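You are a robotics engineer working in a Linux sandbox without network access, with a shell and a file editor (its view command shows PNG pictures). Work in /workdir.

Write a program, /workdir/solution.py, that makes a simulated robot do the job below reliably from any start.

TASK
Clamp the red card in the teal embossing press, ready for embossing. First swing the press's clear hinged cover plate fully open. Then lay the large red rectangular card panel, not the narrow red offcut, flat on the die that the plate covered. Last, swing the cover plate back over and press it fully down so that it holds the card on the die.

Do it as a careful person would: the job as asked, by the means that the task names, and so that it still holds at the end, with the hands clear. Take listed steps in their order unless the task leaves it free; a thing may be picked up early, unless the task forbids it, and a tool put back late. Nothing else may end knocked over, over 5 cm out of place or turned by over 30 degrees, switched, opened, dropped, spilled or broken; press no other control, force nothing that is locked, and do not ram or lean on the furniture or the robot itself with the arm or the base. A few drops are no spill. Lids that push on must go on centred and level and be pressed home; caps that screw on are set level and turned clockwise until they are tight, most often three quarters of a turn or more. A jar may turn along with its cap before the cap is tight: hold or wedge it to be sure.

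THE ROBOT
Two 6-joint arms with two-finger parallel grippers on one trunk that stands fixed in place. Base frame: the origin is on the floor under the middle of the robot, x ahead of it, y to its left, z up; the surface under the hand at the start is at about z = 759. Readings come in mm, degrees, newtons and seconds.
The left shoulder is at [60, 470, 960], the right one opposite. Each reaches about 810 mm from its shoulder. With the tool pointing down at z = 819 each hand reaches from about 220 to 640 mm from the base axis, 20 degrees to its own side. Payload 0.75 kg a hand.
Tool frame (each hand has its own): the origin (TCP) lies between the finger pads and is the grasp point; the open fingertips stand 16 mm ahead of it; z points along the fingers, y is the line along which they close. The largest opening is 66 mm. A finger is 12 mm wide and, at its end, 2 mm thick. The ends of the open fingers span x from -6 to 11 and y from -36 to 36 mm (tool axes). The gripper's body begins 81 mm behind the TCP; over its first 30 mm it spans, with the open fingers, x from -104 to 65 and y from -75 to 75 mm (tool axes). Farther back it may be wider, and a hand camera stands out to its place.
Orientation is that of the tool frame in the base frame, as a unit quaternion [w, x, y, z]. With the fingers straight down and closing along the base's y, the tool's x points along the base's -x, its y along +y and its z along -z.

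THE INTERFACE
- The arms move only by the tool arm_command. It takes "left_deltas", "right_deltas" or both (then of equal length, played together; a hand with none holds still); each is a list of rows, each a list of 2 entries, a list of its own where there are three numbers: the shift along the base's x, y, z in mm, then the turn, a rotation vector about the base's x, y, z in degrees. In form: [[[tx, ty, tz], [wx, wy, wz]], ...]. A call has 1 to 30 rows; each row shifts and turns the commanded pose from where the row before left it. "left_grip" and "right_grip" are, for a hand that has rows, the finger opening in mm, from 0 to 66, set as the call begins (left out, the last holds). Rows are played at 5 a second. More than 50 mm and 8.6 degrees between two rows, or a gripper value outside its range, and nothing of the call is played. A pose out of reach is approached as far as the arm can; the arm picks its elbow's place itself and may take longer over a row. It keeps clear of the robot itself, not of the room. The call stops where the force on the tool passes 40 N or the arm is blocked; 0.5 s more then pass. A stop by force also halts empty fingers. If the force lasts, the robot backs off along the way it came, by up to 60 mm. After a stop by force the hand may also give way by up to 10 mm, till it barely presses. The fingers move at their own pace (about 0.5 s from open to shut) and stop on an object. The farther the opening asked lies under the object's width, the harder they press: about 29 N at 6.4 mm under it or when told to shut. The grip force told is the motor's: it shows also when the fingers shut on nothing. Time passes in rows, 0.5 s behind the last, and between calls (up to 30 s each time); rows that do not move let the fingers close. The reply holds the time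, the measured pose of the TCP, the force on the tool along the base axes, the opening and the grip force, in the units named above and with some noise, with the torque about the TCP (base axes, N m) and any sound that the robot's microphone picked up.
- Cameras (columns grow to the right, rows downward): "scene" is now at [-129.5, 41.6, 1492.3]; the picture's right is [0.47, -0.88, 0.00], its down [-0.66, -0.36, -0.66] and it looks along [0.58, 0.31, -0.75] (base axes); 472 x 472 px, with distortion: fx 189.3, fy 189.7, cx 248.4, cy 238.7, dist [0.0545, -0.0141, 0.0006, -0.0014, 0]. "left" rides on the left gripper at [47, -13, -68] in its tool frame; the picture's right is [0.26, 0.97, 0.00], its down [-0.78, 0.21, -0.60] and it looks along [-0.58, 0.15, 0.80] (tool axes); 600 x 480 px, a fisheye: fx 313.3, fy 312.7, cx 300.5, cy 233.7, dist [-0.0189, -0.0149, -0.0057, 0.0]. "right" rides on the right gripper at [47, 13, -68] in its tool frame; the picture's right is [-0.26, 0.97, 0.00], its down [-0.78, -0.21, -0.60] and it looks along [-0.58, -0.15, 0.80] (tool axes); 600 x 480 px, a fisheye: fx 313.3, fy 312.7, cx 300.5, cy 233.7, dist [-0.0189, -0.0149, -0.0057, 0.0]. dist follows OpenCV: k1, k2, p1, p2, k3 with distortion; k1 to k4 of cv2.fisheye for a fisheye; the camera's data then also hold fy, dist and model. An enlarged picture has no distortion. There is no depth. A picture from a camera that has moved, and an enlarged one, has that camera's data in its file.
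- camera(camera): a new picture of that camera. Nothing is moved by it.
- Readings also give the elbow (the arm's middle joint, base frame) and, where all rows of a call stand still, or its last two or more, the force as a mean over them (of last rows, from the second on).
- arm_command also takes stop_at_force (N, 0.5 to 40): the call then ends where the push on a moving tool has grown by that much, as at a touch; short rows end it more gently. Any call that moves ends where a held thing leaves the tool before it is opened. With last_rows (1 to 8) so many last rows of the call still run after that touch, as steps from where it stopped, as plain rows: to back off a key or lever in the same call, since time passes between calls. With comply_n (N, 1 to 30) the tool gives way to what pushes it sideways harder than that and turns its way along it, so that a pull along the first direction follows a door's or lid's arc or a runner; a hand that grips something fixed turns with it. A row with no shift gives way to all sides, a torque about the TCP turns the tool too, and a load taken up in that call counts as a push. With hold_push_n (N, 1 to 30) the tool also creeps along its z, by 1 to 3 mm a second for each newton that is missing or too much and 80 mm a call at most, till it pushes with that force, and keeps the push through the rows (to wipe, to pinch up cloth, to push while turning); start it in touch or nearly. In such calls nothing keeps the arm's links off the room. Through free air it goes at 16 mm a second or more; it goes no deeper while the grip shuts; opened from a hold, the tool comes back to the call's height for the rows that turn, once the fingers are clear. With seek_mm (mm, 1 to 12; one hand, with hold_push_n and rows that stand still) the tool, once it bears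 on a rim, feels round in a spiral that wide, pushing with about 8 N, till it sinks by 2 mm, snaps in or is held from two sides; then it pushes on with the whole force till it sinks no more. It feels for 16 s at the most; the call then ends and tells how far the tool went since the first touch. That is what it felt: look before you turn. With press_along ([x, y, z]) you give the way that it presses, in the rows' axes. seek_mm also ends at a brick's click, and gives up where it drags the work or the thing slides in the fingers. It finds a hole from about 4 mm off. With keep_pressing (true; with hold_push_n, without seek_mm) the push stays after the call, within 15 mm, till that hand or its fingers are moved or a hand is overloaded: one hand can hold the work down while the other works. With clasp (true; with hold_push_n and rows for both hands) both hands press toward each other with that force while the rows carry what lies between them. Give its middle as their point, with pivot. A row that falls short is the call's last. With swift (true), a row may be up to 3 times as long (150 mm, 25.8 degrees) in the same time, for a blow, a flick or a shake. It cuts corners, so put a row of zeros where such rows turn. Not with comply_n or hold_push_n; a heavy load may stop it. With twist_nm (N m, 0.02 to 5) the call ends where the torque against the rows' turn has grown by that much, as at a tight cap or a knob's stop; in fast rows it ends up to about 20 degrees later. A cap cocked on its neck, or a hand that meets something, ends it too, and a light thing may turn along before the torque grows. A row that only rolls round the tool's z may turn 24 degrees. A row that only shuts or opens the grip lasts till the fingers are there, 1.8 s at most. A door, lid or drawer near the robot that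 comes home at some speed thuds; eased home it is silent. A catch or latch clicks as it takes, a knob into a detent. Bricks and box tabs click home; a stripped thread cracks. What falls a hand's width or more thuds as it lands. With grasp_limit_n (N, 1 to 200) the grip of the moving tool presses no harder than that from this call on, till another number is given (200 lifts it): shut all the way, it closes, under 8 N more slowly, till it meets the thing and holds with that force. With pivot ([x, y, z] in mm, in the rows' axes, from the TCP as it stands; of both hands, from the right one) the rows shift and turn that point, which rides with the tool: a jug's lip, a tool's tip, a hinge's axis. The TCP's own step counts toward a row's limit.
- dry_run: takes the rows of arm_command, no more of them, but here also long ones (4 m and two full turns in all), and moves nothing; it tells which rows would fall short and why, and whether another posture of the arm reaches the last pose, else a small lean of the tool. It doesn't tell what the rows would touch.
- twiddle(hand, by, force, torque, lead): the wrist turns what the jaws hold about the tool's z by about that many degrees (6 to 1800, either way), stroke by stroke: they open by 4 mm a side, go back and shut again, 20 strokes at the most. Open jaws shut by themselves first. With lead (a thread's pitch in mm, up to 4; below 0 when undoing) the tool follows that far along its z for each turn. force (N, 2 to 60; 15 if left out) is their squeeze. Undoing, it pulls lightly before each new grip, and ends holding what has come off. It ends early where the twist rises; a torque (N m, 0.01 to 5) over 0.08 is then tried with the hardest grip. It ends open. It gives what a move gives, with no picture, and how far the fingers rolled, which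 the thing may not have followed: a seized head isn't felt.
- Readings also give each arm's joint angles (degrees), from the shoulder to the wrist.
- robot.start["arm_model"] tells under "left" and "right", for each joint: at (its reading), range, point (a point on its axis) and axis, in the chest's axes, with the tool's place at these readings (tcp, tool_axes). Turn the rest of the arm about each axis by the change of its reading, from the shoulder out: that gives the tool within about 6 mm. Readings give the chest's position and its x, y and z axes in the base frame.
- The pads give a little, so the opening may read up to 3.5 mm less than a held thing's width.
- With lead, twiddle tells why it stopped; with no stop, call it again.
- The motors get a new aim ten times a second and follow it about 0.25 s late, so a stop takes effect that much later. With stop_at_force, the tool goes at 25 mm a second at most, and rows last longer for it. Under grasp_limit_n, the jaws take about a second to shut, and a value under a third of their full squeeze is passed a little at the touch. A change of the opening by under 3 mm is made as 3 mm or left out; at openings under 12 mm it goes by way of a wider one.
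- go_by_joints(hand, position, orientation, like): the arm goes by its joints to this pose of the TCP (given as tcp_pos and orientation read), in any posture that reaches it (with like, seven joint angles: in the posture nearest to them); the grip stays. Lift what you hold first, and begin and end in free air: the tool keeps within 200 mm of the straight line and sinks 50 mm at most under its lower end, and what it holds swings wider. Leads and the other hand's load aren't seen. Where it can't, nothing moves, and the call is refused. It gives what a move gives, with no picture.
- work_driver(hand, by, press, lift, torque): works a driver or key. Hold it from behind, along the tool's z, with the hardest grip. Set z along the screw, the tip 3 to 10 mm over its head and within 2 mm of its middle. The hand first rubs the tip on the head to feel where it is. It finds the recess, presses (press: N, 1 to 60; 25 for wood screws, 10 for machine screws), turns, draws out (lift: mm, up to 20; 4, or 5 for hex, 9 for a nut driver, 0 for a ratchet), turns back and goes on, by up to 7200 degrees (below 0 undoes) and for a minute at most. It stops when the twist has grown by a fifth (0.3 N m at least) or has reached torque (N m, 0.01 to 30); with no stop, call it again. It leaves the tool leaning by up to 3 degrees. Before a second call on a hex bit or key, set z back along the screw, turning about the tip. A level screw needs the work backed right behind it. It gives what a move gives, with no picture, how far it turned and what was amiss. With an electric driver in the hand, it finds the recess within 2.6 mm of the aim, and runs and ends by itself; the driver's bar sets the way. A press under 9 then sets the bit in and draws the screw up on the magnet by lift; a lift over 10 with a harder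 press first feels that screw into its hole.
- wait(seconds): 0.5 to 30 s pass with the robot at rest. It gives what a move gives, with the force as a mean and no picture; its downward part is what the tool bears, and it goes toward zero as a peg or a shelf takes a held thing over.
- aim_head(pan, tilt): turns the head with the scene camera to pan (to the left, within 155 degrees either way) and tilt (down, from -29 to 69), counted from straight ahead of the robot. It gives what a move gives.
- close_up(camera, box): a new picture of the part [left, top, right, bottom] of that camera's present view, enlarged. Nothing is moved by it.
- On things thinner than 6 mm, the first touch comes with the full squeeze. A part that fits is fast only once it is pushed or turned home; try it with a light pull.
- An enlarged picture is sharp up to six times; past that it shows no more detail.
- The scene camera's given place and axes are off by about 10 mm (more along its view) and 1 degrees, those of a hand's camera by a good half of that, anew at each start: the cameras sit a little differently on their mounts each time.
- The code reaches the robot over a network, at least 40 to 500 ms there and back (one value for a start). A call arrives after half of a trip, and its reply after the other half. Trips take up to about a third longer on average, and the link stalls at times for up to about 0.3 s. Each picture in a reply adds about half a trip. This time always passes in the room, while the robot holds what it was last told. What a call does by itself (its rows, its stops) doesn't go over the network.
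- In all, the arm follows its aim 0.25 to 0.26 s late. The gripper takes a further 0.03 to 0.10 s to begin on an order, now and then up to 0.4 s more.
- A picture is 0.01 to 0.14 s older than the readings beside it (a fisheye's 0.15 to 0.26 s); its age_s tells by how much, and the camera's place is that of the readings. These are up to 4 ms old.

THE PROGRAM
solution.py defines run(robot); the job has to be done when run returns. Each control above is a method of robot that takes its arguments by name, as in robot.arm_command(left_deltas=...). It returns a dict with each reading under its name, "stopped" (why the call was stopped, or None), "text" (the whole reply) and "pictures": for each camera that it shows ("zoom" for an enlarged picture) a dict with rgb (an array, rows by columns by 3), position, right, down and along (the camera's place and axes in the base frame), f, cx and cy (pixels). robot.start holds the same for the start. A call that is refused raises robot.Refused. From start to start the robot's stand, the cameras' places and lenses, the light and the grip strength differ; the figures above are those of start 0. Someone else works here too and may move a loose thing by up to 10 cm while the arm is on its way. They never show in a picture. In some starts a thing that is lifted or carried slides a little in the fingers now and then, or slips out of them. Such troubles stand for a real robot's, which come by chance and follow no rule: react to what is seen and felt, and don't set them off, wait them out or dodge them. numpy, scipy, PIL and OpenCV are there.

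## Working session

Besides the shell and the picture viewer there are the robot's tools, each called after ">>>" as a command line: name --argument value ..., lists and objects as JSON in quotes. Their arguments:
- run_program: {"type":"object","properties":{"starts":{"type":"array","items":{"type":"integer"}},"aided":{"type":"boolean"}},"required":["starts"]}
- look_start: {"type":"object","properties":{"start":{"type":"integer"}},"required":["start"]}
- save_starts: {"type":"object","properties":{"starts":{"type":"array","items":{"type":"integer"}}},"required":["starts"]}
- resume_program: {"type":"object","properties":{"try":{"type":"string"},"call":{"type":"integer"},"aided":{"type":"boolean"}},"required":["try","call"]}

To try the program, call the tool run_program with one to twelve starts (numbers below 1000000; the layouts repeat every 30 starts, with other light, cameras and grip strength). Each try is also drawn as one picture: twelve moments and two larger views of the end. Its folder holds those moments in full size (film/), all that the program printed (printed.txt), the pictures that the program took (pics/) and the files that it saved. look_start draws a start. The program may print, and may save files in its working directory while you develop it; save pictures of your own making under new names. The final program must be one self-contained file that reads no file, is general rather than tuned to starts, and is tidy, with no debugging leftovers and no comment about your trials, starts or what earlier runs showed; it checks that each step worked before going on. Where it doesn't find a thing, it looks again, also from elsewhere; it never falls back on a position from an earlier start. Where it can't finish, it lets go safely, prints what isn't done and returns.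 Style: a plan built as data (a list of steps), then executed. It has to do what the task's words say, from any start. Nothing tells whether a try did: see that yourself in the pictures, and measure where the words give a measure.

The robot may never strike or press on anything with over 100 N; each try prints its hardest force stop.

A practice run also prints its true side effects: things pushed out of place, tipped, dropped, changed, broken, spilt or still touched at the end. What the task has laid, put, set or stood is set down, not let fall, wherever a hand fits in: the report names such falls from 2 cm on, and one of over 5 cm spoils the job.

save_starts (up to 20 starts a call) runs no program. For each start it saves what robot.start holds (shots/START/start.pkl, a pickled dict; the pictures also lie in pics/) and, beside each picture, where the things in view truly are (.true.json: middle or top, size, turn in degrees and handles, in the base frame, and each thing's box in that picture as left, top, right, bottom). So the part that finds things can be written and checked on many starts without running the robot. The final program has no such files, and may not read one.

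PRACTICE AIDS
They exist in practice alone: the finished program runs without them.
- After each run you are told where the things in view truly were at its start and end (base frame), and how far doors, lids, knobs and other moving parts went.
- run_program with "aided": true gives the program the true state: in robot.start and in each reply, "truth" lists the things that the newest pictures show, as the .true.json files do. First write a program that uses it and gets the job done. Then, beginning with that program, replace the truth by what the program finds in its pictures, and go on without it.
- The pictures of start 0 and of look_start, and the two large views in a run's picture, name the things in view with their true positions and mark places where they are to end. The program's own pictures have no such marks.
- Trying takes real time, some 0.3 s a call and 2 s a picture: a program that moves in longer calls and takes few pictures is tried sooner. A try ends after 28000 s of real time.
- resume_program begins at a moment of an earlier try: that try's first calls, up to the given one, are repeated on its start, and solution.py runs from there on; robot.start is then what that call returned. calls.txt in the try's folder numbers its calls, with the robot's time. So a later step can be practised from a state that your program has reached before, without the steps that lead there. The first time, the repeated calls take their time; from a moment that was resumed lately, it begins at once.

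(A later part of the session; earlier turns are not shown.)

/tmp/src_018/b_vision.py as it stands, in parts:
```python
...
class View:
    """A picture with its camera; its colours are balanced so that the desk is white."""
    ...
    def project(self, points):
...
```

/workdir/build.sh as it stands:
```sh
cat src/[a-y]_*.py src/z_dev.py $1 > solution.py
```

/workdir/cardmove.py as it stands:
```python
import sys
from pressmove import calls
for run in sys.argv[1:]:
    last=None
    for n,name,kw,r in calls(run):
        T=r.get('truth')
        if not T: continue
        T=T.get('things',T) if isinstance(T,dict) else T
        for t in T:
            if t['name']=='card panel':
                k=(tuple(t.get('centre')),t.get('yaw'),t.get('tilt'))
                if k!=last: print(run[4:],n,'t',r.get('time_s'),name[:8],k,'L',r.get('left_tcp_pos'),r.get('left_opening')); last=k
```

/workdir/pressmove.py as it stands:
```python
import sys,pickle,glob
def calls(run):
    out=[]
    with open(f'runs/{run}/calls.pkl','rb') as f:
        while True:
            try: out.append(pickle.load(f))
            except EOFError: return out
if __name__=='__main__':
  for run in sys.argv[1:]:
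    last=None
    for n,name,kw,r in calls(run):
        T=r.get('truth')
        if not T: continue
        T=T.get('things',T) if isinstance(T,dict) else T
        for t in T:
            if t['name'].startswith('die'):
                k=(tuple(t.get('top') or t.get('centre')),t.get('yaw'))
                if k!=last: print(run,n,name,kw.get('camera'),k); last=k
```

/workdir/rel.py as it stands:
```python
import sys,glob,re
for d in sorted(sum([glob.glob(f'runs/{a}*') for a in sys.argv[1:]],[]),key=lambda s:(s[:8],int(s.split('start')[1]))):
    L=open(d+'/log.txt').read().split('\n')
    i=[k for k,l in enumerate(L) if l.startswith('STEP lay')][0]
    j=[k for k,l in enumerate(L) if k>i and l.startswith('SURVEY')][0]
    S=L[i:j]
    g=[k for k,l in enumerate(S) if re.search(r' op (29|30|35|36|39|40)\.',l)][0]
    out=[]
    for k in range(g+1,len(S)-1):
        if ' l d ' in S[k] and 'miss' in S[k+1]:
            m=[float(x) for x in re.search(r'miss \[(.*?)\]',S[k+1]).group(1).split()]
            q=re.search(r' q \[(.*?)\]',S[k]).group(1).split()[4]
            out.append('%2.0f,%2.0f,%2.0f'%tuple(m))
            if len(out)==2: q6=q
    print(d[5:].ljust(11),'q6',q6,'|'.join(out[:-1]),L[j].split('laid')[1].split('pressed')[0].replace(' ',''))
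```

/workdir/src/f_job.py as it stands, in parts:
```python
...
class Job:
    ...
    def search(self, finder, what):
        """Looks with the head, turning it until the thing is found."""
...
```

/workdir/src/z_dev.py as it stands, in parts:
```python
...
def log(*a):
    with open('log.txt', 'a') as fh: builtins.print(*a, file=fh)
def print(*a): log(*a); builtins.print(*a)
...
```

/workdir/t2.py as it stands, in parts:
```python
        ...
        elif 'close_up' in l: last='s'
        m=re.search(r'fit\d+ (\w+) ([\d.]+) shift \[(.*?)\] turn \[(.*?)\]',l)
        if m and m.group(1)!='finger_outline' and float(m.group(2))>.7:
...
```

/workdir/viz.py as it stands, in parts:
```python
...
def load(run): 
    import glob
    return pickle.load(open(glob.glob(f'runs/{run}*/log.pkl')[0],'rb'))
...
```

>>> run_program --starts '[22,25,17,23,10,12]' --aided true

```text
start 22: the program ran to its end; ended at 223 s after 147 calls; force stops 0; side effects: none; picture: runs/025_start22/film.png
truly, at the start (base frame, mm): press cover plate middle [403.0, 21.0, 801.0], turned to -0.0 degrees (shut 0.0, open 108.0); card panel middle [400.0, 300.0, 857.0], turned -90.0 degrees; die of the embossing press top [405.0, 20.0, 799.0], turned -90.0 degrees; floating hinge of the press cover middle [405.0, -44.0, 801.0], slid to -0.3 (shut 0.0, open 1.0); press bed middle [405.0, 22.0, 794.0], slid to 0.0 (shut 0.0, open 250.0); roller bearings middle [530.0, 20.0, 823.0], slid to -0.0 (shut 0.0, open 3.0); press roller middle [530.0, 20.0, 820.0], turned to -0.0 degrees (shut 0.0, open 360.0); pen pot middle [400.0, 300.0, 808.0], turned -90.0 degrees; embossing press middle [530.0, 20.0, 815.0], turned -90.0 degrees; press crank middle [530.0, 146.0,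 809.0], turned to 0.0 degrees (shut 0.0, open 1800.0)
truly, at the end (base frame, mm): press cover plate middle [403.0, 21.0, 802.0], turned to -0.0 degrees (shut 0.0, open 108.0); card panel middle [406.0, 17.0, 799.0], turned -90.0 degrees; die of the embossing press top [405.0, 20.0, 799.0], turned -90.0 degrees; pen pot middle [400.0, 300.0, 808.0], turned -90.0 degrees; floating hinge of the press cover middle [405.0, -44.0, 802.0], slid to 0.1 (shut 0.0, open 1.0); press bed middle [405.0, 22.0, 794.0], slid to 0.0 (shut 0.0, open 250.0); paper sheet middle [581.0, 655.0, 761.0], its own corners [[560.0, 782.0, 759.0], [457.0, 688.0, 759.0], [602.0, 528.0, 762.0], [705.0, 622.0, 762.0]], 100% lying open; paper sheet middle [584.0, 660.0, 761.0], its own corners [[560.0, 786.0, 759.0], [459.0, 690.0, 759.0], [607.0, 533.0, 762.0], [709.0, 629.0, 762.0]], 100% lying open; roller bearings middle [530.0, 20.0, 823.0], slid to -0.0 (shut 0.0, open 3.0); press roller middle [530.0, 20.0, 820.0], turned to 0.0 degrees (shut 0.0, open 360.0)
truly, parts that move: press cover plate turns from 0 (shut) to 108 (open) degrees: -0 at the start, -0 to 108 on the way, -0 at the end; floating hinge of the press cover slides from 0 (shut) to 1 (open) mm: -0.3 at the start, -0.6 to 1.2 on the way, 0.1 at the end; press bed slides from 0 (shut) to 250 (open) mm: 0 at the start, 0 to 0 on the way, 0 at the end; roller bearings slides from 0 (shut) to 3 (open) mm: -0 at the start, -0 to -0 on the way, -0 at the end; press roller turns from 0 (shut) to 360 (open) degrees: -0 at the start, -0 to -0 on the way, 0 at the end; press crank turns from 0 (shut) to 1800 (open) degrees: 0 at the start, 0 to 0.2 on the way, 0.2 at the end; cover of the winter card turns from 0 (shut) to 170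 (open) degrees: -0 at the start, -0 to -0 on the way, -0 at the end
The card is clamped on the die.

start 25: the program ran to its end; ended at 263 s after 176 calls; force stops 0; side effects: none; picture: runs/025_start25/film.png
truly, at the start (base frame, mm): press cover plate middle [403.0, 21.0, 801.0], turned to -0.0 degrees (shut 0.0, open 108.0); card panel middle [400.0, 300.0, 857.0], turned -90.0 degrees; die of the embossing press top [405.0, 20.0, 799.0], turned -90.0 degrees; floating hinge of the press cover middle [405.0, -44.0, 801.0], slid to -0.3 (shut 0.0, open 1.0); pen pot middle [400.0, 300.0, 808.0], turned -90.0 degrees; press bed middle [405.0, 22.0, 794.0], slid to 0.0 (shut 0.0, open 250.0); roller bearings middle [530.0, 20.0, 823.0], slid to -0.0 (shut 0.0, open 3.0); press roller middle [530.0, 20.0, 820.0], turned to -0.0 degrees (shut 0.0, open 360.0); press crank middle [530.0, 147.0, 809.0], turned to 0.0 degrees (shut 0.0, open 1800.0); embossing press middle [530.0, 20.0, 815.0], turned -90.0 degrees; cover of the winter card middle [648.0, 380.0, 763.0], turned to -0.0 degrees (shut 0.0, open 170.0); gift tag middle [676.0, 224.0, 769.0], turned -124.0 degrees
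truly, at the end (base frame, mm): press cover plate middle [403.0, 21.0, 802.0], turned to 0.0 degrees (shut 0.0, open 108.0); card panel middle [405.0, 21.0, 799.0], turned -91.0 degrees; die of the embossing press top [405.0, 20.0, 799.0], turned -90.0 degrees; pen pot middle [400.0, 300.0, 808.0], turned -90.0 degrees; floating hinge of the press cover middle [405.0, -44.0, 802.0], slid to 0.1 (shut 0.0, open 1.0); press bed middle [405.0, 22.0, 794.0], slid to 0.0 (shut 0.0, open 250.0); paper sheet middle [581.0, 655.0, 761.0], its own corners [[560.0, 782.0, 759.0], [456.0, 688.0, 759.0], [602.0, 528.0, 762.0], [705.0, 622.0, 762.0]], 100% lying open; paper sheet middle [584.0, 660.0, 761.0], its own corners [[560.0, 786.0, 759.0], [459.0, 690.0, 759.0], [607.0, 533.0, 762.0], [708.0, 629.0, 762.0]], 100% lying open; cover of the winter card middle [648.0, 380.0, 763.0], turned to -0.0 degrees (shut 0.0, open 170.0); winter card middle [648.0, 380.0, 762.0], turned -90.0 degrees; roller bearings middle [530.0, 20.0, 823.0], slid to -0.0 (shut 0.0, open 3.0); press crank middle [530.0, 147.0, 809.0], turned to 0.2 degrees (shut 0.0, open 1800.0); press roller middle [530.0, 20.0, 820.0], turned to -0.0 degrees (shut 0.0, open 360.0)
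truly, parts that move: press cover plate turns from 0 (shut) to 108 (open) degrees: -0 at the start, -0 to 108 on the way, 0 at the end; floating hinge of the press cover slides from 0 (shut) to 1 (open) mm: -0.3 at the start, -0.6 to 1.2 on the way, 0.1 at the end; press bed slides from 0 (shut) to 250 (open) mm: 0 at the start, 0 to 0 on the way, 0 at the end; roller bearings slides from 0 (shut) to 3 (open) mm: -0 at the start, -0 to -0 on the way, -0 at the end; press roller turns from 0 (shut) to 360 (open) degrees: -0 at the start, -0 to -0 on the way, -0 at the end; press crank turns from 0 (shut) to 1800 (open) degrees: 0 at the start, 0 to 0.2 on the way, 0.2 at the end; cover of the winter card turns from 0 (shut) to 170 (open) degrees: -0 at the start, -0 to -0 on the way, -0 at the end
The card is clamped on the die.

start 17: the program ran to its end; ended at 271 s after 177 calls; force stops 0; side effects: none; picture: runs/025_start17/film.png
truly, at the start (base frame, mm): press cover plate middle [403.0, -29.0, 801.0], turned to -0.0 degrees (shut 0.0, open 108.0); card panel middle [400.0, 250.0, 857.0], turned -90.0 degrees; die of the embossing press top [405.0, -30.0, 799.0], turned -90.0 degrees; floating hinge of the press cover middle [405.0, -94.0, 801.0], slid to -0.3 (shut 0.0, open 1.0); press bed middle [405.0, -28.0, 794.0], slid to 0.0 (shut 0.0, open 250.0); roller bearings middle [530.0, -30.0, 823.0], slid to -0.0 (shut 0.0, open 3.0); press roller middle [530.0, -30.0, 820.0], turned to -0.0 degrees (shut 0.0, open 360.0); embossing press middle [530.0, -30.0, 815.0], turned -90.0 degrees; pen pot middle [400.0, 250.0, 808.0], turned -90.0 degrees; press crank middle [530.0, 97.0, 809.0], turned to 0.0 degrees (shut 0.0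, open 1800.0)
truly, at the end (base frame, mm): press cover plate middle [403.0, -29.0, 802.0], turned to 0.0 degrees (shut 0.0, open 108.0); card panel middle [403.0, -30.0, 799.0], turned -90.0 degrees; die of the embossing press top [405.0, -30.0, 799.0], turned -90.0 degrees; pen pot middle [400.0, 250.0, 808.0], turned -90.0 degrees; floating hinge of the press cover middle [405.0, -94.0, 802.0], slid to 0.1 (shut 0.0, open 1.0); press bed middle [405.0, -28.0, 794.0], slid to 0.0 (shut 0.0, open 250.0); paper sheet middle [581.0, 605.0, 761.0], its own corners [[560.0, 732.0, 759.0], [456.0, 638.0, 759.0], [602.0, 478.0, 762.0], [705.0, 572.0, 762.0]], 100% lying open; paper sheet middle [584.0, 610.0, 761.0], its own corners [[560.0, 736.0, 759.0], [459.0, 640.0, 759.0], [607.0, 483.0, 762.0], [708.0, 579.0, 762.0]], 100% lying open; roller bearings middle [530.0, -30.0, 823.0], slid to -0.0 (shut 0.0, open 3.0); press roller middle [530.0, -30.0, 820.0], turned to -0.0 degrees (shut 0.0, open 360.0); embossing press middle [530.0, -30.0, 815.0], turned -90.0 degrees; cover of the winter card middle [648.0, 330.0, 763.0], turned to -0.0 degrees (shut 0.0, open 170.0); winter card middle [648.0, 330.0, 762.0], turned -90.0 degrees; gift tag middle [696.0, 485.0, 771.0], turned -76.0 degrees
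truly, parts that move: press cover plate turns from 0 (shut) to 108 (open) degrees: -0 at the start, -0 to 108 on the way, 0 at the end; floating hinge of the press cover slides from 0 (shut) to 1 (open) mm: -0.3 at the start, -0.6 to 1.2 on the way, 0.1 at the end; press bed slides from 0 (shut) to 250 (open) mm: 0 at the start, 0 to 0 on the way, 0 at the end; roller bearings slides from 0 (shut) to 3 (open) mm: -0 at the start, -0 to -0 on the way, -0 at the end; press roller turns from 0 (shut) to 360 (open) degrees: -0 at the start, -0 to -0 on the way, -0 at the end; press crank turns from 0 (shut) to 1800 (open) degrees: 0 at the start, 0 to 0.3 on the way, 0.3 at the end; cover of the winter card turns from 0 (shut) to 170 (open) degrees: -0 at the start, -0 to -0 on the way, -0 at the end
The card is clamped on the die.

start 23: the program ran to its end; ended at 290 s after 178 calls; force stops 0; side effects: none; picture: runs/025_start23/film.png
truly, at the start (base frame, mm): press cover plate middle [403.0, 21.0, 801.0], turned to -0.0 degrees (shut 0.0, open 108.0); card panel middle [400.0, 300.0, 857.0], turned -90.0 degrees; die of the embossing press top [405.0, 20.0, 799.0], turned -90.0 degrees; press bed middle [405.0, 22.0, 794.0], slid to 0.0 (shut 0.0, open 250.0); pen pot middle [400.0, 300.0, 808.0], turned -90.0 degrees; press crank middle [530.0, 146.0, 809.0], turned to 0.0 degrees (shut 0.0, open 1800.0); roller bearings middle [530.0, 20.0, 823.0], slid to -0.0 (shut 0.0, open 3.0); press roller middle [530.0, 20.0, 820.0], turned to -0.0 degrees (shut 0.0, open 360.0); embossing press middle [530.0, 20.0, 815.0], turned -90.0 degrees
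truly, at the end (base frame, mm): press cover plate middle [403.0, 21.0, 802.0], turned to 0.0 degrees (shut 0.0, open 108.0); card panel middle [402.0, 19.0, 799.0], turned -90.0 degrees; die of the embossing press top [405.0, 20.0, 799.0], turned -90.0 degrees; pen pot middle [400.0, 300.0, 808.0], turned -90.0 degrees; floating hinge of the press cover middle [405.0, -44.0, 802.0], slid to 0.1 (shut 0.0, open 1.0); press bed middle [405.0, 22.0, 794.0], slid to 0.0 (shut 0.0, open 250.0); paper sheet middle [581.0, 655.0, 761.0], its own corners [[560.0, 782.0, 759.0], [457.0, 688.0, 759.0], [602.0, 528.0, 762.0], [705.0, 622.0, 762.0]], 100% lying open; paper sheet middle [584.0, 660.0, 761.0], its own corners [[560.0, 786.0, 759.0], [459.0, 690.0, 759.0], [607.0, 533.0, 762.0], [709.0, 629.0, 762.0]], 100% lying open
truly, parts that move: press cover plate turns from 0 (shut) to 108 (open) degrees: -0 at the start, -0 to 108 on the way, 0 at the end; press bed slides from 0 (shut) to 250 (open) mm: 0 at the start, 0 to 0 on the way, 0 at the end; press crank turns from 0 (shut) to 1800 (open) degrees: 0 at the start, 0 to 0.2 on the way, 0.2 at the end; roller bearings slides from 0 (shut) to 3 (open) mm: -0 at the start, -0 to -0 on the way, -0 at the end; press roller turns from 0 (shut) to 360 (open) degrees: -0 at the start, -0 to -0 on the way, -0 at the end; floating hinge of the press cover slides from 0 (shut) to 1 (open) mm: -0.3 at the start, -0.6 to 1.2 on the way, 0.1 at the end; cover of the winter card turns from 0 (shut) to 170 (open) degrees: -0 at the start, -0 to -0 on the way, -0 at the end
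The card is clamped on the die.

start 10: the program ran to its end; ended at 242 s after 173 calls; force stops 0; side effects: none; picture: runs/025_start10/film.png
truly, at the start (base frame, mm): press cover plate middle [403.0, -29.0, 801.0], turned to -0.0 degrees (shut 0.0, open 108.0); card panel middle [400.0, 250.0, 857.0], turned -90.0 degrees; die of the embossing press top [405.0, -30.0, 799.0], turned -90.0 degrees; floating hinge of the press cover middle [405.0, -94.0, 801.0], slid to -0.3 (shut 0.0, open 1.0); press bed middle [405.0, -28.0, 794.0], slid to 0.0 (shut 0.0, open 250.0); pen pot middle [400.0, 250.0, 808.0], turned -90.0 degrees; roller bearings middle [530.0, -30.0, 823.0], slid to -0.0 (shut 0.0, open 3.0); press roller middle [530.0, -30.0, 820.0], turned to -0.0 degrees (shut 0.0, open 360.0); embossing press middle [530.0, -30.0, 815.0], turned -90.0 degrees; press crank middle [530.0, 96.0, 809.0], turned to 0.0 degrees (shut 0.0, open 1800.0)
truly, at the end (base frame, mm): press cover plate middle [403.0, -29.0, 802.0], turned to 0.0 degrees (shut 0.0, open 108.0); card panel middle [406.0, -30.0, 799.0], turned -91.0 degrees; die of the embossing press top [405.0, -30.0, 799.0], turned -90.0 degrees; floating hinge of the press cover middle [405.0, -94.0, 802.0], slid to 0.1 (shut 0.0, open 1.0); pen pot middle [400.0, 250.0, 808.0], turned -90.0 degrees; press bed middle [405.0, -28.0, 794.0], slid to 0.0 (shut 0.0, open 250.0); paper sheet middle [581.0, 605.0, 761.0], its own corners [[560.0, 732.0, 759.0], [457.0, 638.0, 759.0], [602.0, 478.0, 762.0], [705.0, 572.0, 762.0]], 100% lying open; paper sheet middle [584.0, 610.0, 761.0], its own corners [[560.0, 736.0, 759.0], [459.0, 640.0, 759.0], [607.0, 483.0, 762.0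], [709.0, 579.0, 762.0]], 100% lying open; roller bearings middle [530.0, -30.0, 823.0], slid to -0.0 (shut 0.0, open 3.0); press roller middle [530.0, -30.0, 820.0], turned to 0.0 degrees (shut 0.0, open 360.0); embossing press middle [530.0, -30.0, 815.0], turned -90.0 degrees; cover of the winter card middle [648.0, 330.0, 763.0], turned to -0.0 degrees (shut 0.0, open 170.0); winter card middle [648.0, 330.0, 762.0], turned -90.0 degrees
truly, parts that move: press cover plate turns from 0 (shut) to 108 (open) degrees: -0 at the start, -0 to 108 on the way, 0 at the end; floating hinge of the press cover slides from 0 (shut) to 1 (open) mm: -0.3 at the start, -0.6 to 0.1 on the way, 0.1 at the end; press bed slides from 0 (shut) to 250 (open) mm: 0 at the start, 0 to 0 on the way, 0 at the end; roller bearings slides from 0 (shut) to 3 (open) mm: -0 at the start, -0 to -0 on the way, -0 at the end; press roller turns from 0 (shut) to 360 (open) degrees: -0 at the start, -0 to -0 on the way, 0 at the end; press crank turns from 0 (shut) to 1800 (open) degrees: 0 at the start, 0 to 0.1 on the way, 0.1 at the end; cover of the winter card turns from 0 (shut) to 170 (open) degrees: -0 at the start, -0 to -0 on the way, -0 at the end
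The card is clamped on the die.

start 12: the program ran to its end; ended at 266 s after 179 calls; force stops 0; side effects: none; picture: runs/025_start12/film.png
truly, at the start (base frame, mm): press cover plate middle [403.0, 71.0, 801.0], turned to -0.0 degrees (shut 0.0, open 108.0); card panel middle [400.0, 350.0, 857.0], turned -90.0 degrees; die of the embossing press top [405.0, 70.0, 799.0], turned -90.0 degrees; floating hinge of the press cover middle [405.0, 6.0, 801.0], slid to -0.3 (shut 0.0, open 1.0); press bed middle [405.0, 72.0, 794.0], slid to 0.0 (shut 0.0, open 250.0); pen pot middle [400.0, 350.0, 808.0], turned -90.0 degrees; roller bearings middle [530.0, 70.0, 823.0], slid to -0.0 (shut 0.0, open 3.0); press roller middle [530.0, 70.0, 820.0], turned to -0.0 degrees (shut 0.0, open 360.0); embossing press middle [530.0, 70.0, 815.0], turned -90.0 degrees; press crank middle [530.0, 196.0, 809.0], turned to 0.0 degrees (shut 0.0, open 1800.0); cover of the winter card middle [648.0, 430.0, 763.0], turned to -0.0 degrees (shut 0.0, open 170.0); gift tag middle [676.0, 273.0, 769.0], turned -124.0 degrees; craft mat middle [700.0, 450.0, 760.0], turned -90.0 degrees; gift tag middle [697.0, 585.0, 771.0], turned -76.0 degrees; paper sheet middle [581.0, 705.0, 761.0], its own corners [[560.0, 832.0, 759.0], [457.0, 738.0, 759.0], [602.0, 578.0, 762.0], [705.0, 672.0, 762.0]], 100% lying open
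truly, at the end (base frame, mm): press cover plate middle [403.0, 71.0, 802.0], turned to 0.0 degrees (shut 0.0, open 108.0); card panel middle [402.0, 70.0, 799.0], turned -91.0 degrees; die of the embossing press top [405.0, 70.0, 799.0], turned -90.0 degrees; pen pot middle [400.0, 350.0, 808.0], turned -90.0 degrees; floating hinge of the press cover middle [405.0, 6.0, 802.0], slid to 0.1 (shut 0.0, open 1.0); press crank middle [530.0, 196.0, 809.0], turned to 0.1 degrees (shut 0.0, open 1800.0); press bed middle [405.0, 72.0, 794.0], slid to 0.0 (shut 0.0, open 250.0); cover of the winter card middle [648.0, 430.0, 763.0], turned to -0.0 degrees (shut 0.0, open 170.0); winter card middle [648.0, 430.0, 762.0], turned -90.0 degrees
truly, parts that move: press cover plate turns from 0 (shut) to 108 (open) degrees: -0 at the start, -0 to 108 on the way, 0 at the end; floating hinge of the press cover slides from 0 (shut) to 1 (open) mm: -0.3 at the start, -0.6 to 0.2 on the way, 0.1 at the end; press bed slides from 0 (shut) to 250 (open) mm: 0 at the start, 0 to 0 on the way, 0 at the end; roller bearings slides from 0 (shut) to 3 (open) mm: -0 at the start, -0 to -0 on the way, -0 at the end; press roller turns from 0 (shut) to 360 (open) degrees: -0 at the start, -0 to -0 on the way, -0 at the end; press crank turns from 0 (shut) to 1800 (open) degrees: 0 at the start, 0 to 0.1 on the way, 0.1 at the end; cover of the winter card turns from 0 (shut) to 170 (open) degrees: -0 at the start, -0 to -0 on the way, -0 at the end
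The card is clamped on the die.
```

```bash
cd /workdir; python3 summ.py 025; for s in 10 12 17 22 23 25; do echo $s; python3 cardmove.py 025_start$s | grep " \(39\|40\)\.[0-9]$" | sed 's/.*((/((/; s/ L .*//' | tr '\n' ' '; echo; done; python3 rel.py 025
```

```text
025_start10 GOTLNCP ([5.4,-4.2],-0.7) > -31.1 -32.4 2.4 > ([1.1,-0.3],-0.6) F O17T18L20N21C18 (0.83, 'fit28', 'press') (0.84, 'fit30', 'press') 
025_start12 GOTLNCP ([9.0,-0.3],-3.9) > -6.9 -8.0 1.4 3.8 > ([-2.7,0.4],-0.9) F O25T17L16N17C23 ['#164 thud']
025_start17 GOTLNCP ([4.0,-4.4],1.0) > 0.0 0.1 2.2 > ([-2.4,-0.4],0.1) F O21T18L20N22C18 (0.78, 'fit12', 'press') 
025_start22 GOTLCP ([0.8,-2.9],-0.4) > > ([0.8,-2.9],-0.4) F O18T16L17C19 
025_start23 GOTLNCP ([-5.5,-1.0],4.5) > -0.6 0.0 4.3 > ([-2.6,-0.4],-0.4) F O22T16L19N18C21 
025_start25 GOTLNCP ([-8.9,11.0],-2.1) > -7.7 -6.3 2.6 > ([0.4,1.5],-0.7) F O22T16L16N17C19 (0.81, 'fit12', 'press') 
10
((406.0, -32.0, 813.0), -91.0, 9) ((410.0, -32.0, 812.0), -93.0, 15) ((414.0, -33.0, 816.0), -94.0, 15) ((414.0, -33.0, 812.0), -94.0, 12) ((410.0, -34.0, 800.0), -91.0, 0) 
12
((404.0, 71.0, 811.0), -91.0, 8) ((411.0, 69.0, 808.0), -93.0, 10) ((414.0, 69.0, 800.0), -94.0, 0) 
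17
((405.0, -31.0, 811.0), -90.0, 8) ((407.0, -30.0, 809.0), -91.0, 11) ((411.0, -34.0, 811.0), -91.0, 14) ((408.0, -34.0, 805.0), -89.0, 4) ((409.0, -34.0, 800.0), -89.0, 0) 
22
((406.0, 19.0, 812.0), -90.0, 9) ((404.0, 18.0, 806.0), -89.0, 7) ((405.0, 15.0, 807.0), -89.0, 8) ((406.0, 17.0, 799.0), -90.0, 0) 
23
((402.0, 20.0, 812.0), -90.0, 9) ((405.0, 18.0, 809.0), -91.0, 11) ((401.0, 18.0, 809.0), -86.0, 11) ((400.0, 19.0, 806.0), -86.0, 6) ((399.0, 19.0, 800.0), -86.0, 0) 
25
((406.0, 20.0, 812.0), -91.0, 9) ((409.0, 19.0, 810.0), -92.0, 13) ((413.0, 17.0, 814.0), -93.0, 13) ((413.0, 18.0, 809.0), -93.0, 7) ((397.0, 28.0, 810.0), -92.0, 8) ((396.0, 31.0, 800.0), -92.0, 0) 
025_start10 q6 -30  1, 3,-2| 1, 0, 1| 2, 0,-0|-2, 1,-1 ([5.4,-4.2,-0.0],-0.7)
025_start12 q6 -18 -1, 2,-3| 5, 1, 4| 3,-3, 4|-4, 2,-6 ([9.0,-0.3,-0.0],-3.9)
025_start17 q6 -29  0, 3,-4| 1, 1, 3|-0,-1,-4|-0,-0, 1 ([4.0,-4.4,-0.0],1.0)
025_start22 q6 -22  1, 3,-2| 1, 1, 0|-0, 0,-3|-0,-1, 2 ([0.8,-2.9,0.0],-0.4)
025_start23 q6 -23  5, 1,-2|-2, 2, 1| 1,-0,-1| 1,-2, 2 ([-5.5,-1.0,-0.0],4.5)
025_start25 q6 -23  1, 3,-3|-1, 0, 2| 0, 0,-2| 1,-1, 1 ([-8.9,11.0,0.0],-2.1)
```

```bash
cd /workdir && python3 cardmove.py 025_start10 | tail -9 | cut -c9-; grep -n "STEP seat" runs/025_start10/log.txt; awk '/STEP seat/{f=1} f' runs/025_start10/log.txt | head -32 | cut -c1-170; python3 cardmove.py 025_start25 | tail -12| cut -c9-
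```

```text
96 t 115.4 arm_comm ((406.0, -32.0, 813.0), -91.0, 9) L [368.1, 27.4, 852.2] 40.1
97 t 117.2 arm_comm ((410.0, -32.0, 812.0), -93.0, 15) L [372.6, 30.8, 844.6] 40.1
98 t 119.4 arm_comm ((414.0, -33.0, 816.0), -94.0, 15) L [375.1, 29.6, 838.8] 40.1
99 t 120.8 arm_comm ((414.0, -33.0, 812.0), -94.0, 12) L [368.4, 34.1, 837.6] 40.1
100 t 122.6 arm_comm ((410.0, -34.0, 800.0), -91.0, 0) L [348.0, 45.4, 837.5] 40.1
115 t 145.7 arm_comm ((442.0, -25.0, 800.0), -90.0, 0) L [395.4, -17.8, 834.6] 56.1
118 t 150.3 arm_comm ((443.0, -27.0, 800.0), -90.0, 0) L [396.8, -19.4, 822.0] 56.1
121 t 156.8 arm_comm ((408.0, -31.0, 799.0), -91.0, 0) L [359.8, -23.0, 821.8] 56.1
124 t 162.3 arm_comm ((406.0, -30.0, 799.0), -91.0, 0) L [371.4, 4.0, 986.9] 56.1
194:STEP seat the card in the die's frame
STEP seat the card in the die's frame
  #108 t136.6 l d [0 0 0] p [378.8, 26.9, 990.5] F [-9.1, 17.3, -5.1] op 40.1 q [ 57  21  80 -11  54  19]  
  #109 t138.6 l d [ 30.7 -32.9 -90.9] p [405.0, -6.1, 900.8] F [-8.9, 13.6, 2.0] op 56.1 q [ 57  33  78 -13  42  21]  
      miss [-0.7  0.4  2.1] [-0.2 -0.4  0.1]
  #110 t139.4 l d [0 0 0] p [405.2, -6.2, 900.9] F [-9.5, 13.7, 1.9] op 56.1 q [ 57  33  77 -13  42  21]  
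  #111 camera left cover 108.0 bed 0.0 card [410.0, -34.0, 800.0] -91.0 0
    fit36 press_outline 1.00 shift [-14.  -10.4  -6.4] turn [-1.9  6.3 -2.1] at [384.2 -43.  792.5] 0.9s
  #112 t141.8 l d [-13.6  -9.9 -11.3] p [392.7, -16.0, 888.6] F [-11.9, 17.4, -0.8] op 56.1 q [56 35 76 -1 44 13]  
      miss [-0.1  1.2 -1.9] [0.3 0.4 0.1]
  #113 t142.6 l d [0 0 0] p [392.8, -16.2, 888.4] F [-12.4, 16.9, -1.0] op 56.1 q [56 35 75 -1 44 13]  
  #114 camera left cover 108.0 bed 0.0 card [410.0, -34.0, 800.0] -91.0 0
    fit37 press_outline 1.00 shift [ 1.4 -1.   2. ] turn [0.1 0.1 0.1] at [409.9 -30.2 801. ] 0.9s
  #115 t145.7 l d [  0.6   0.3 -58.2] p [395.4, -17.8, 834.6] F [3.5, -3.6, 5.9] op 56.1 q [56 40 78 -2 36 14]  
      miss [1.2 0.5 0. ] [ 0.  -0.1  0.5]
  #116 t146.5 l d [0 0 0] p [395.3, -17.7, 834.2] F [2.9, -3.6, 5.3] op 56.1 q [56 40 78 -2 36 14]  
  #117 camera left cover 108.0 bed 0.0 card [442.0, -25.0, 800.0] -90.0 0
    fit38 card_outline 1.00 shift [32.5 10.   0.3] turn [ 0.1 -0.3  1.1] at [446.5 -23.7 799.3] 0.5s
    fit39 press_outline 1.00 shift [ 1.4  0.4 -0.1] turn [0.3 0.2 0.4] at [410.  -28.7 798.8] 0.2s
   FOLLOW [36.5  5.2  0. ] 0.1 clear -31.1
  #118 t150.3 l d [0 0 0] p [396.8, -19.4, 822.0] F [-1.3, 0.8, 6.4] op 56.1 q [56 41 78 -3 34 14]  
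  #119 t151.1 l d [0 0 0] p [396.8, -19.4, 821.9] F [-1.6, 2.0, 7.2] op 56.1 q [56 41 78 -3 34 14]  
  #120 camera left cover 108.0 bed 0.0 card [443.0, -27.0, 800.0] -90.0 0
    fit40 card_outline 1.00 shift [ 1.7 -1.7  0.3] turn [-0.4 -0.6 -0.1] at [446.9 -26.2 799.3] 0.4s
    fit41 press_outline 1.00 shift [ 0.4  0.2 -0.1] turn [-0.1 -0.   0.1] at [409.  -29.2 798.9] 0.2s
   FOLLOW [37.8  3.3  0. ] -0.1 clear -32.4
  #121 t156.8 l d [-37.5  -9.1  22.8] p [359.8, -23.0, 821.8] F [10.8, -17.5, -3.1] op 56.1 q [60 38 84 -6 31 21]  
      miss [ 0.9 -0.6 -0.1] [-0.1 -0.2  0. ]
  #122 t157.6 l d [0 0 0] p [359.6, -23.0, 821.9] F [10.4, -16.8, -2.9] op 56.1 q [60 38 84 -6 31 21]  
  #123 camera left cover 108.0 bed 0.0 card [408.0, -31.0, 799.0] -91.0 0
    fit42 card_outline 1.00 shift [-35.7  -3.8  -0.4] turn [-0.1  0.2 -0.4] at [410.8 -30.3 798.6] 0.4s
    fit43 press_outline 1.00 shift [-0.2 -0.4 -0.3] turn [0.1 0.1 0.2] at [408.4 -29.6 798.6] 0.2s
   FOLLOW [ 2.4 -0.7 -0. ] -0.7 clear 2.4
91 t 122.2 arm_comm ((406.0, 16.0, 836.0), -91.0, 16) L [364.9, 76.4, 863.9] 0.0
92 t 123.1 arm_comm ((406.0, 16.0, 837.0), -91.0, 16) L [365.0, 76.2, 864.1] 0.0
95 t 125.7 arm_comm ((407.0, 18.0, 823.0), -92.0, 16) L [366.9, 78.7, 850.3] 0.0
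99 t 129.1 arm_comm ((406.0, 20.0, 812.0), -91.0, 9) L [367.2, 78.3, 850.4] 40.0
100 t 131.3 arm_comm ((409.0, 19.0, 810.0), -92.0, 13) L [370.6, 80.4, 839.9] 40.0
101 t 133.5 arm_comm ((413.0, 17.0, 814.0), -93.0, 13) L [371.5, 79.3, 836.0] 40.0
102 t 134.9 arm_comm ((413.0, 18.0, 809.0), -93.0, 7) L [365.2, 83.7, 832.2] 40.0
103 t 137.0 arm_comm ((397.0, 28.0, 810.0), -92.0, 8) L [348.4, 93.6, 835.0] 40.0
104 t 140.5 arm_comm ((396.0, 31.0, 800.0), -92.0, 0) L [326.7, 106.4, 970.2] 40.0
121 t 166.7 arm_comm ((397.0, 29.0, 800.0), -92.0, 0) L [379.2, 46.5, 821.7] 56.2
124 t 171.1 arm_comm ((405.0, 22.0, 799.0), -91.0, 0) L [387.1, 37.7, 821.0] 56.0
126 t None camera ((405.0, 21.0, 799.0), -91.0, 0) L None None
```

```bash
cd /workdir && for d in runs/018* runs/019* runs/020* runs/023* runs/025*; do echo -n "$(basename $d | sed 's/start//'): "; awk '/STEP swing the cover plate back/{f=1} f' $d/log.txt | grep card_outline | awk '{printf "%s ", $3}'; echo -n " | "; done; echo; n=$(grep card_outline runs/025_start10/log.txt | tail -1 | awk '{print $1}'); echo $n; cat mont.py; ls runs/025_start10 | head -5; ls runs/025_start10/pics | tail -12
```

```text
018_10: 1.00 1.00  | 018_11: 1.00 1.00  | 018_12: 0.99 0.99  | 018_13: 1.00 0.99  | 018_14: 1.00 1.00  | 018_15: 0.96 0.98  | 018_16: 1.00 1.00  | 018_17: 0.98 0.97  | 018_18: 1.00 1.00  | 018_19: 0.98 0.98  | 018_20: 1.00 1.00  | 018_8: 0.99 1.00  | 019_10: 1.00 0.99  | 019_15: 1.00 1.00  | 019_17: 1.00 1.00  | 019_20: 1.00 1.00  | 019_21: 1.00 1.00  | 019_8: 1.00 1.00  | 020_15: 1.00 1.00  | 020_17: 1.00 1.00  | 020_22: 1.00 1.00  | 020_23: 1.00 1.00  | 020_24: 0.99 1.00  | 020_25: 0.99 0.99  | 020_26: 1.00 1.00  | 020_27: 1.00 1.00  | 023_17: 0.99 1.00  | 023_22: 1.00 1.00  | 023_23: 1.00 0.99  | 023_25: 1.00 1.00  | 023_28: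 0.99 1.00  | 023_29: 1.00 1.00  | 025_10: 0.99 1.00  | 025_12: 0.99 0.99  | 025_17: 1.00 1.00  | 025_22: 1.00 1.00  | 025_23: 1.00 1.00  | 025_25: 1.00 1.00  | 
fit58
import sys,pickle,numpy as np
from PIL import Image
def mont(ims,cols,out,scale=1):
    ims=[Image.fromarray(i) if isinstance(i,np.ndarray) else i for i in ims]
    w=max(i.width for i in ims);h=max(i.height for i in ims)
    rows=(len(ims)+cols-1)//cols
    M=Image.new('RGB',(w*cols,h*rows))
    for k,i in enumerate(ims): M.paste(i,((k%cols)*w,(k//cols)*h))
    if scale!=1: M=M.resize((int(M.width*scale),int(M.height*scale)),Image.LANCZOS)
    M.save(out)
if __name__=='__main__':
    out=sys.argv[1];cols=int(sys.argv[2]);scale=float(sys.argv[3])
    mont([Image.open(f).convert('RGB') for f in sys.argv[4:]],cols,out,scale)
calls.pkl
calls.txt
film
film.png
fit01.jpg
188_zoom.json
188_zoom.png
189_zoom.json
189_zoom.png
192_right.json
192_right.png
199_scene.json
199_scene.png
200_zoom.json
200_zoom.png
201_zoom.json
201_zoom.png
```

```bash
cd /workdir && python3 mont.py /tmp/m.png 3 0.8 runs/025_start10/pics/201_zoom.png runs/025_start10/fit58.jpg runs/025_start10/fit38.jpg
```

```text
(no output)
```

View /tmp/m.png

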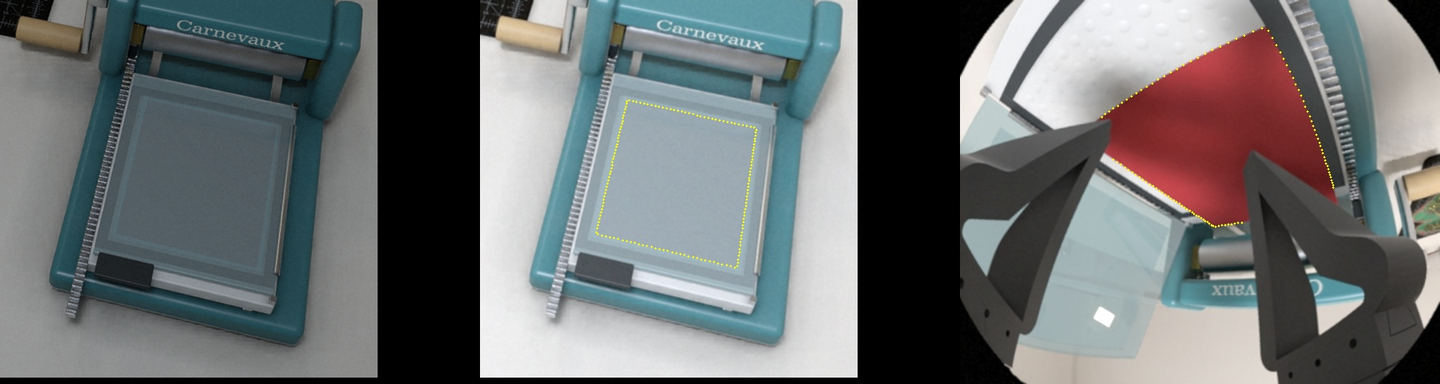

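```bash
cd /workdir && cat > x2.py <<'E'
def run(robot):
    robot.camera(camera='left')
    r = robot.camera(camera='scene'); v = View(r['pictures']['scene'])
    u = v.project([[345, 75, 815]])[0]
    robot.close_up(camera='scene', box=[int(u[0]-25), int(u[1]-25), int(u[0]+25), int(u[1]+25)])
    robot.camera(camera='right')
E
sh build.sh x2.py
```

```text
(no output)
```

>>> resume_program --try "025_start25" --call 103 --aided true

```text
start 25: the program ran to its end; ended at 138 s after 4 calls; force stops 0; side effects: panel red is still touched; panel red doesn't lie flat; picture: runs/026_start25/film.png
truly, at the start (base frame, mm): press cover plate middle [403.0, 21.0, 801.0], turned to -0.0 degrees (shut 0.0, open 108.0); card panel middle [400.0, 300.0, 857.0], turned -90.0 degrees; die of the embossing press top [405.0, 20.0, 799.0], turned -90.0 degrees; floating hinge of the press cover middle [405.0, -44.0, 801.0], slid to -0.3 (shut 0.0, open 1.0); pen pot middle [400.0, 300.0, 808.0], turned -90.0 degrees; press bed middle [405.0, 22.0, 794.0], slid to 0.0 (shut 0.0, open 250.0); roller bearings middle [530.0, 20.0, 823.0], slid to -0.0 (shut 0.0, open 3.0); press roller middle [530.0, 20.0, 820.0], turned to -0.0 degrees (shut 0.0, open 360.0); press crank middle [530.0, 147.0, 809.0], turned to 0.0 degrees (shut 0.0, open 1800.0); embossing press middle [530.0, 20.0, 815.0], turned -90.0 degrees; cover of the winter card middle [648.0, 380.0, 763.0], turned to -0.0 degrees (shut 0.0, open 170.0); gift tag middle [676.0, 224.0, 769.0], turned -124.0 degrees
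truly, at the end (base frame, mm): press cover plate middle [403.0, -64.0, 863.0], turned to 108.0 degrees (shut 0.0, open 108.0); card panel middle [397.0, 28.0, 810.0], turned -92.0 degrees; die of the embossing press top [405.0, 20.0, 799.0], turned -90.0 degrees; press bed middle [405.0, 22.0, 794.0], slid to 0.0 (shut 0.0, open 250.0); floating hinge of the press cover middle [405.0, -44.0, 801.0], slid to -0.6 (shut 0.0, open 1.0); roller bearings middle [530.0, 20.0, 823.0], slid to -0.0 (shut 0.0, open 3.0); press roller middle [530.0, 20.0, 820.0], turned to -0.0 degrees (shut 0.0, open 360.0); press crank middle [530.0, 147.0, 809.0], turned to 0.2 degrees (shut 0.0, open 1800.0); embossing press middle [530.0, 20.0, 815.0], turned -90.0 degrees; pen pot middle [400.0, 300.0, 808.0], turned -90.0 degrees; gift tag middle [676.0, 224.0, 769.0], turned -124.0 degrees; cover of the winter card middle [648.0, 380.0, 763.0], turned to -0.0 degrees (shut 0.0, open 170.0)
truly, parts that move: press cover plate turns from 0 (shut) to 108 (open) degrees: -0 at the start, -0 to 108 on the way, 108 at the end; floating hinge of the press cover slides from 0 (shut) to 1 (open) mm: -0.3 at the start, -0.6 to 1.2 on the way, -0.6 at the end; press bed slides from 0 (shut) to 250 (open) mm: 0 at the start, 0 to 0 on the way, 0 at the end; roller bearings slides from 0 (shut) to 3 (open) mm: -0 at the start, -0 to -0 on the way, -0 at the end; press roller turns from 0 (shut) to 360 (open) degrees: -0 at the start, -0 to -0 on the way, -0 at the end; press crank turns from 0 (shut) to 1800 (open) degrees: 0 at the start, 0 to 0.2 on the way, 0.2 at the end; cover of the winter card turns from 0 (shut) to 170 (open) degrees: -0 at the start, -0 to -0 on the way, -0 at the end
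```

```bash
cd /workdir && ls runs/026_start25/pics; python3 mont.py /tmp/m.png 2 1 runs/026_start25/pics/*_left.png runs/026_start25/pics/*_zoom.png
```

```text
125_left.json
125_left.png
126_scene.json
126_scene.png
127_zoom.json
127_zoom.png
128_right.json
128_right.png
```

View /tmp/m.png

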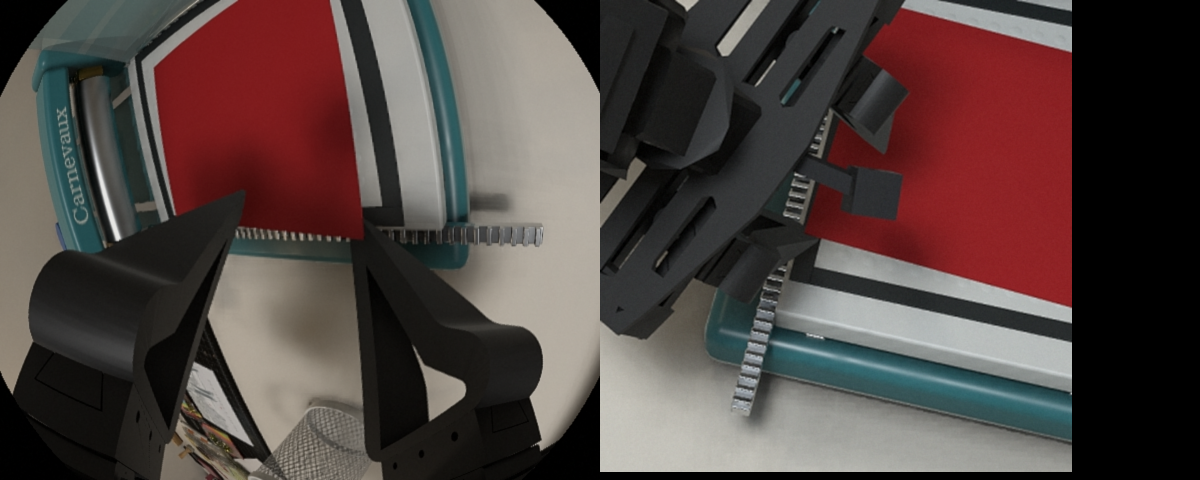

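```bash
cd /workdir && python3 - <<'E'
import json,glob
f=glob.glob('shots/0/**/*scene*.true.json',recursive=True)[0]
T=json.load(open(f)); T=T.get('things',T) if isinstance(T,dict) else T
for t in T:
    if t['name'] in('pen pot','card panel'): print(t)
E
cat > held.py <<'E'
import sys,glob,re,pickle,numpy as np
from dev import *
# card pose in the hand (last head look while held) against the landing
for d in sorted(sum([glob.glob(f'runs/{a}*') for a in sys.argv[1:]],[])):
    L=open(d+'/log.txt').read().split('\n')
    i=[k for k,l in enumerate(L) if l.startswith('STEP lay')][0]
    j=[k for k,l in enumerate(L) if k>i and l.startswith('SURVEY')][0]
    sh=[re.search(r'shift \[(.*?)\]',l).group(1).split() for l in L[i-3:j] if 'card_outline' in l][:4]
    print(d[5:].ljust(11),' | '.join(' '.join(s) for s in sh),L[j].split('laid')[1].split('pressed')[0].replace(' ',''))
E
python3 held.py 018 025 2>&1 | cut -c1-150
```

```text
{'name': 'card panel', 'centre': [400.0, 350.0, 857.0], 'size': [102.0, 133.0, 0.0], 'yaw': -90.0, 'tilt': 0, 'foot_top_z': [857.0, 857.0], 'box': [232, 218, 265, 244]}
{'name': 'pen pot', 'centre': [400.0, 350.0, 808.0], 'size': [80.0, 80.0, 98.0], 'yaw': -90.0, 'tilt': 0, 'foot_top_z': [759.0, 857.0], 'box': [240, 239, 257, 250]}
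018_start10 -1.6 -0.6 -0.5 | 4. -1. 0.8 | 0. 0.6 0.4 | 1.5 -0.2 -1.7 ([4.2,-4.4,-0.0],-0.1)
018_start11 -0.8 1. -0.1 | 3.4 -0.2 1.1 | -0.1 0. 1.2 | 1.4 0.8 0.5 ([2.3,-4.6,-0.0],0.4)
018_start12 -0.8 -0.8 -0.3 | 3.8 0.5 0.5 | 0.8 -0.4 0.3 | 1.3 0.6 0.3 ([-3.4,6.7,0.0],-1.9)
018_start13 -1.2 0.7 -0.8 | 2.7 -1. 1.8 | -0.6 -0.3 1.8 | 1.5 0.6 0.8 ([2.6,-3.2,-0.0],1.6)
018_start14 -0.9 0.4 0.5 | 2.4 0.1 0.2 | 1.6 -0.2 -0.9 | 0.4 0.6 -0. ([4.4,-1.6,-0.0],-1.7)
018_start15 -0.3 1. 1.1 | 0.4 -0.6 0.2 | 0.4 0.3 1.4 | 0.9 0.5 0.9 ([0.4,-4.3,-0.0],0.8)
018_start16 -2. -0.1 -0.2 | 3.5 -0.4 0.8 | -0.1 -0.3 0. | 0.9 0.2 -0.3 ([7.2,-2.5,-0.0],-2.3)
018_start17 0. -0.1 0.3 | 2.6 0.4 0.6 | 0.3 -0.4 0.7 | 0.2 0.2 0.4 ([-0.7,-2.6,-0.0],2.0)
018_start18 -0.4 0.8 -0.5 | 1. -1.3 1.2 | -0.3 0. 1.5 | 0.8 0.2 0.2 ([1.0,-3.0,-0.0],1.6)
018_start19 -0.6 -0. -0.3 | 1.8 -1.3 1.9 | -0.7 0.2 1.8 | 0.7 -0.3 2.3 ([-0.2,-2.7,-0.0],2.0)
018_start20 -1. 0.9 0.8 | 1.7 0.8 -0.2 | 0.2 -0.6 -0.7 | 0.8 -0.4 -1.1 ([1.6,-3.0,-0.0],1.7)
018_start8  -0. 1.8 0.7 | 1.1 -0.5 0.2 | 0.4 0.2 1.8 | 0.9 0.1 0. ([1.1,-4.9,0.0],3.5)
025_start10 -0.3 1.6 -0.9 | 2.8 -1.7 1.8 | 0.2 1.5 1.8 | 1.3 -0.1 1.7 ([5.4,-4.2,-0.0],-0.7)
025_start12 -1.2 -0.8 -0.3 | 3.3 0. 0.8 | 0.1 -0.2 0.1 | 1.4 0.4 0.3 ([9.0,-0.3,-0.0],-3.9)
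025_start17 0.3 1.2 0.2 | 2.8 -0.5 -0.2 | -0. -0.2 0.7 | 0.5 0.2 1. ([4.0,-4.4,-0.0],1.0)
025_start22 2.1 1.5 1.7 | -1.2 -0.5 -0.4 | 0.1 -0.3 1.3 | 0.7 -0.1 0.6 ([0.8,-2.9,0.0],-0.4)
025_start23 0.8 2. 1. | -0.1 -1.8 0.7 | 0.1 0.3 1.6 | -0.1 0.7 2.4 ([-5.5,-1.0,-0.0],4.5)
025_start25 -0.8 -0.4 -0.2 | 4.4 1.1 0. | -0.3 0. 0.2 | 1.1 0.1 -1.7 ([-8.9,11.0,0.0],-2.1)
```

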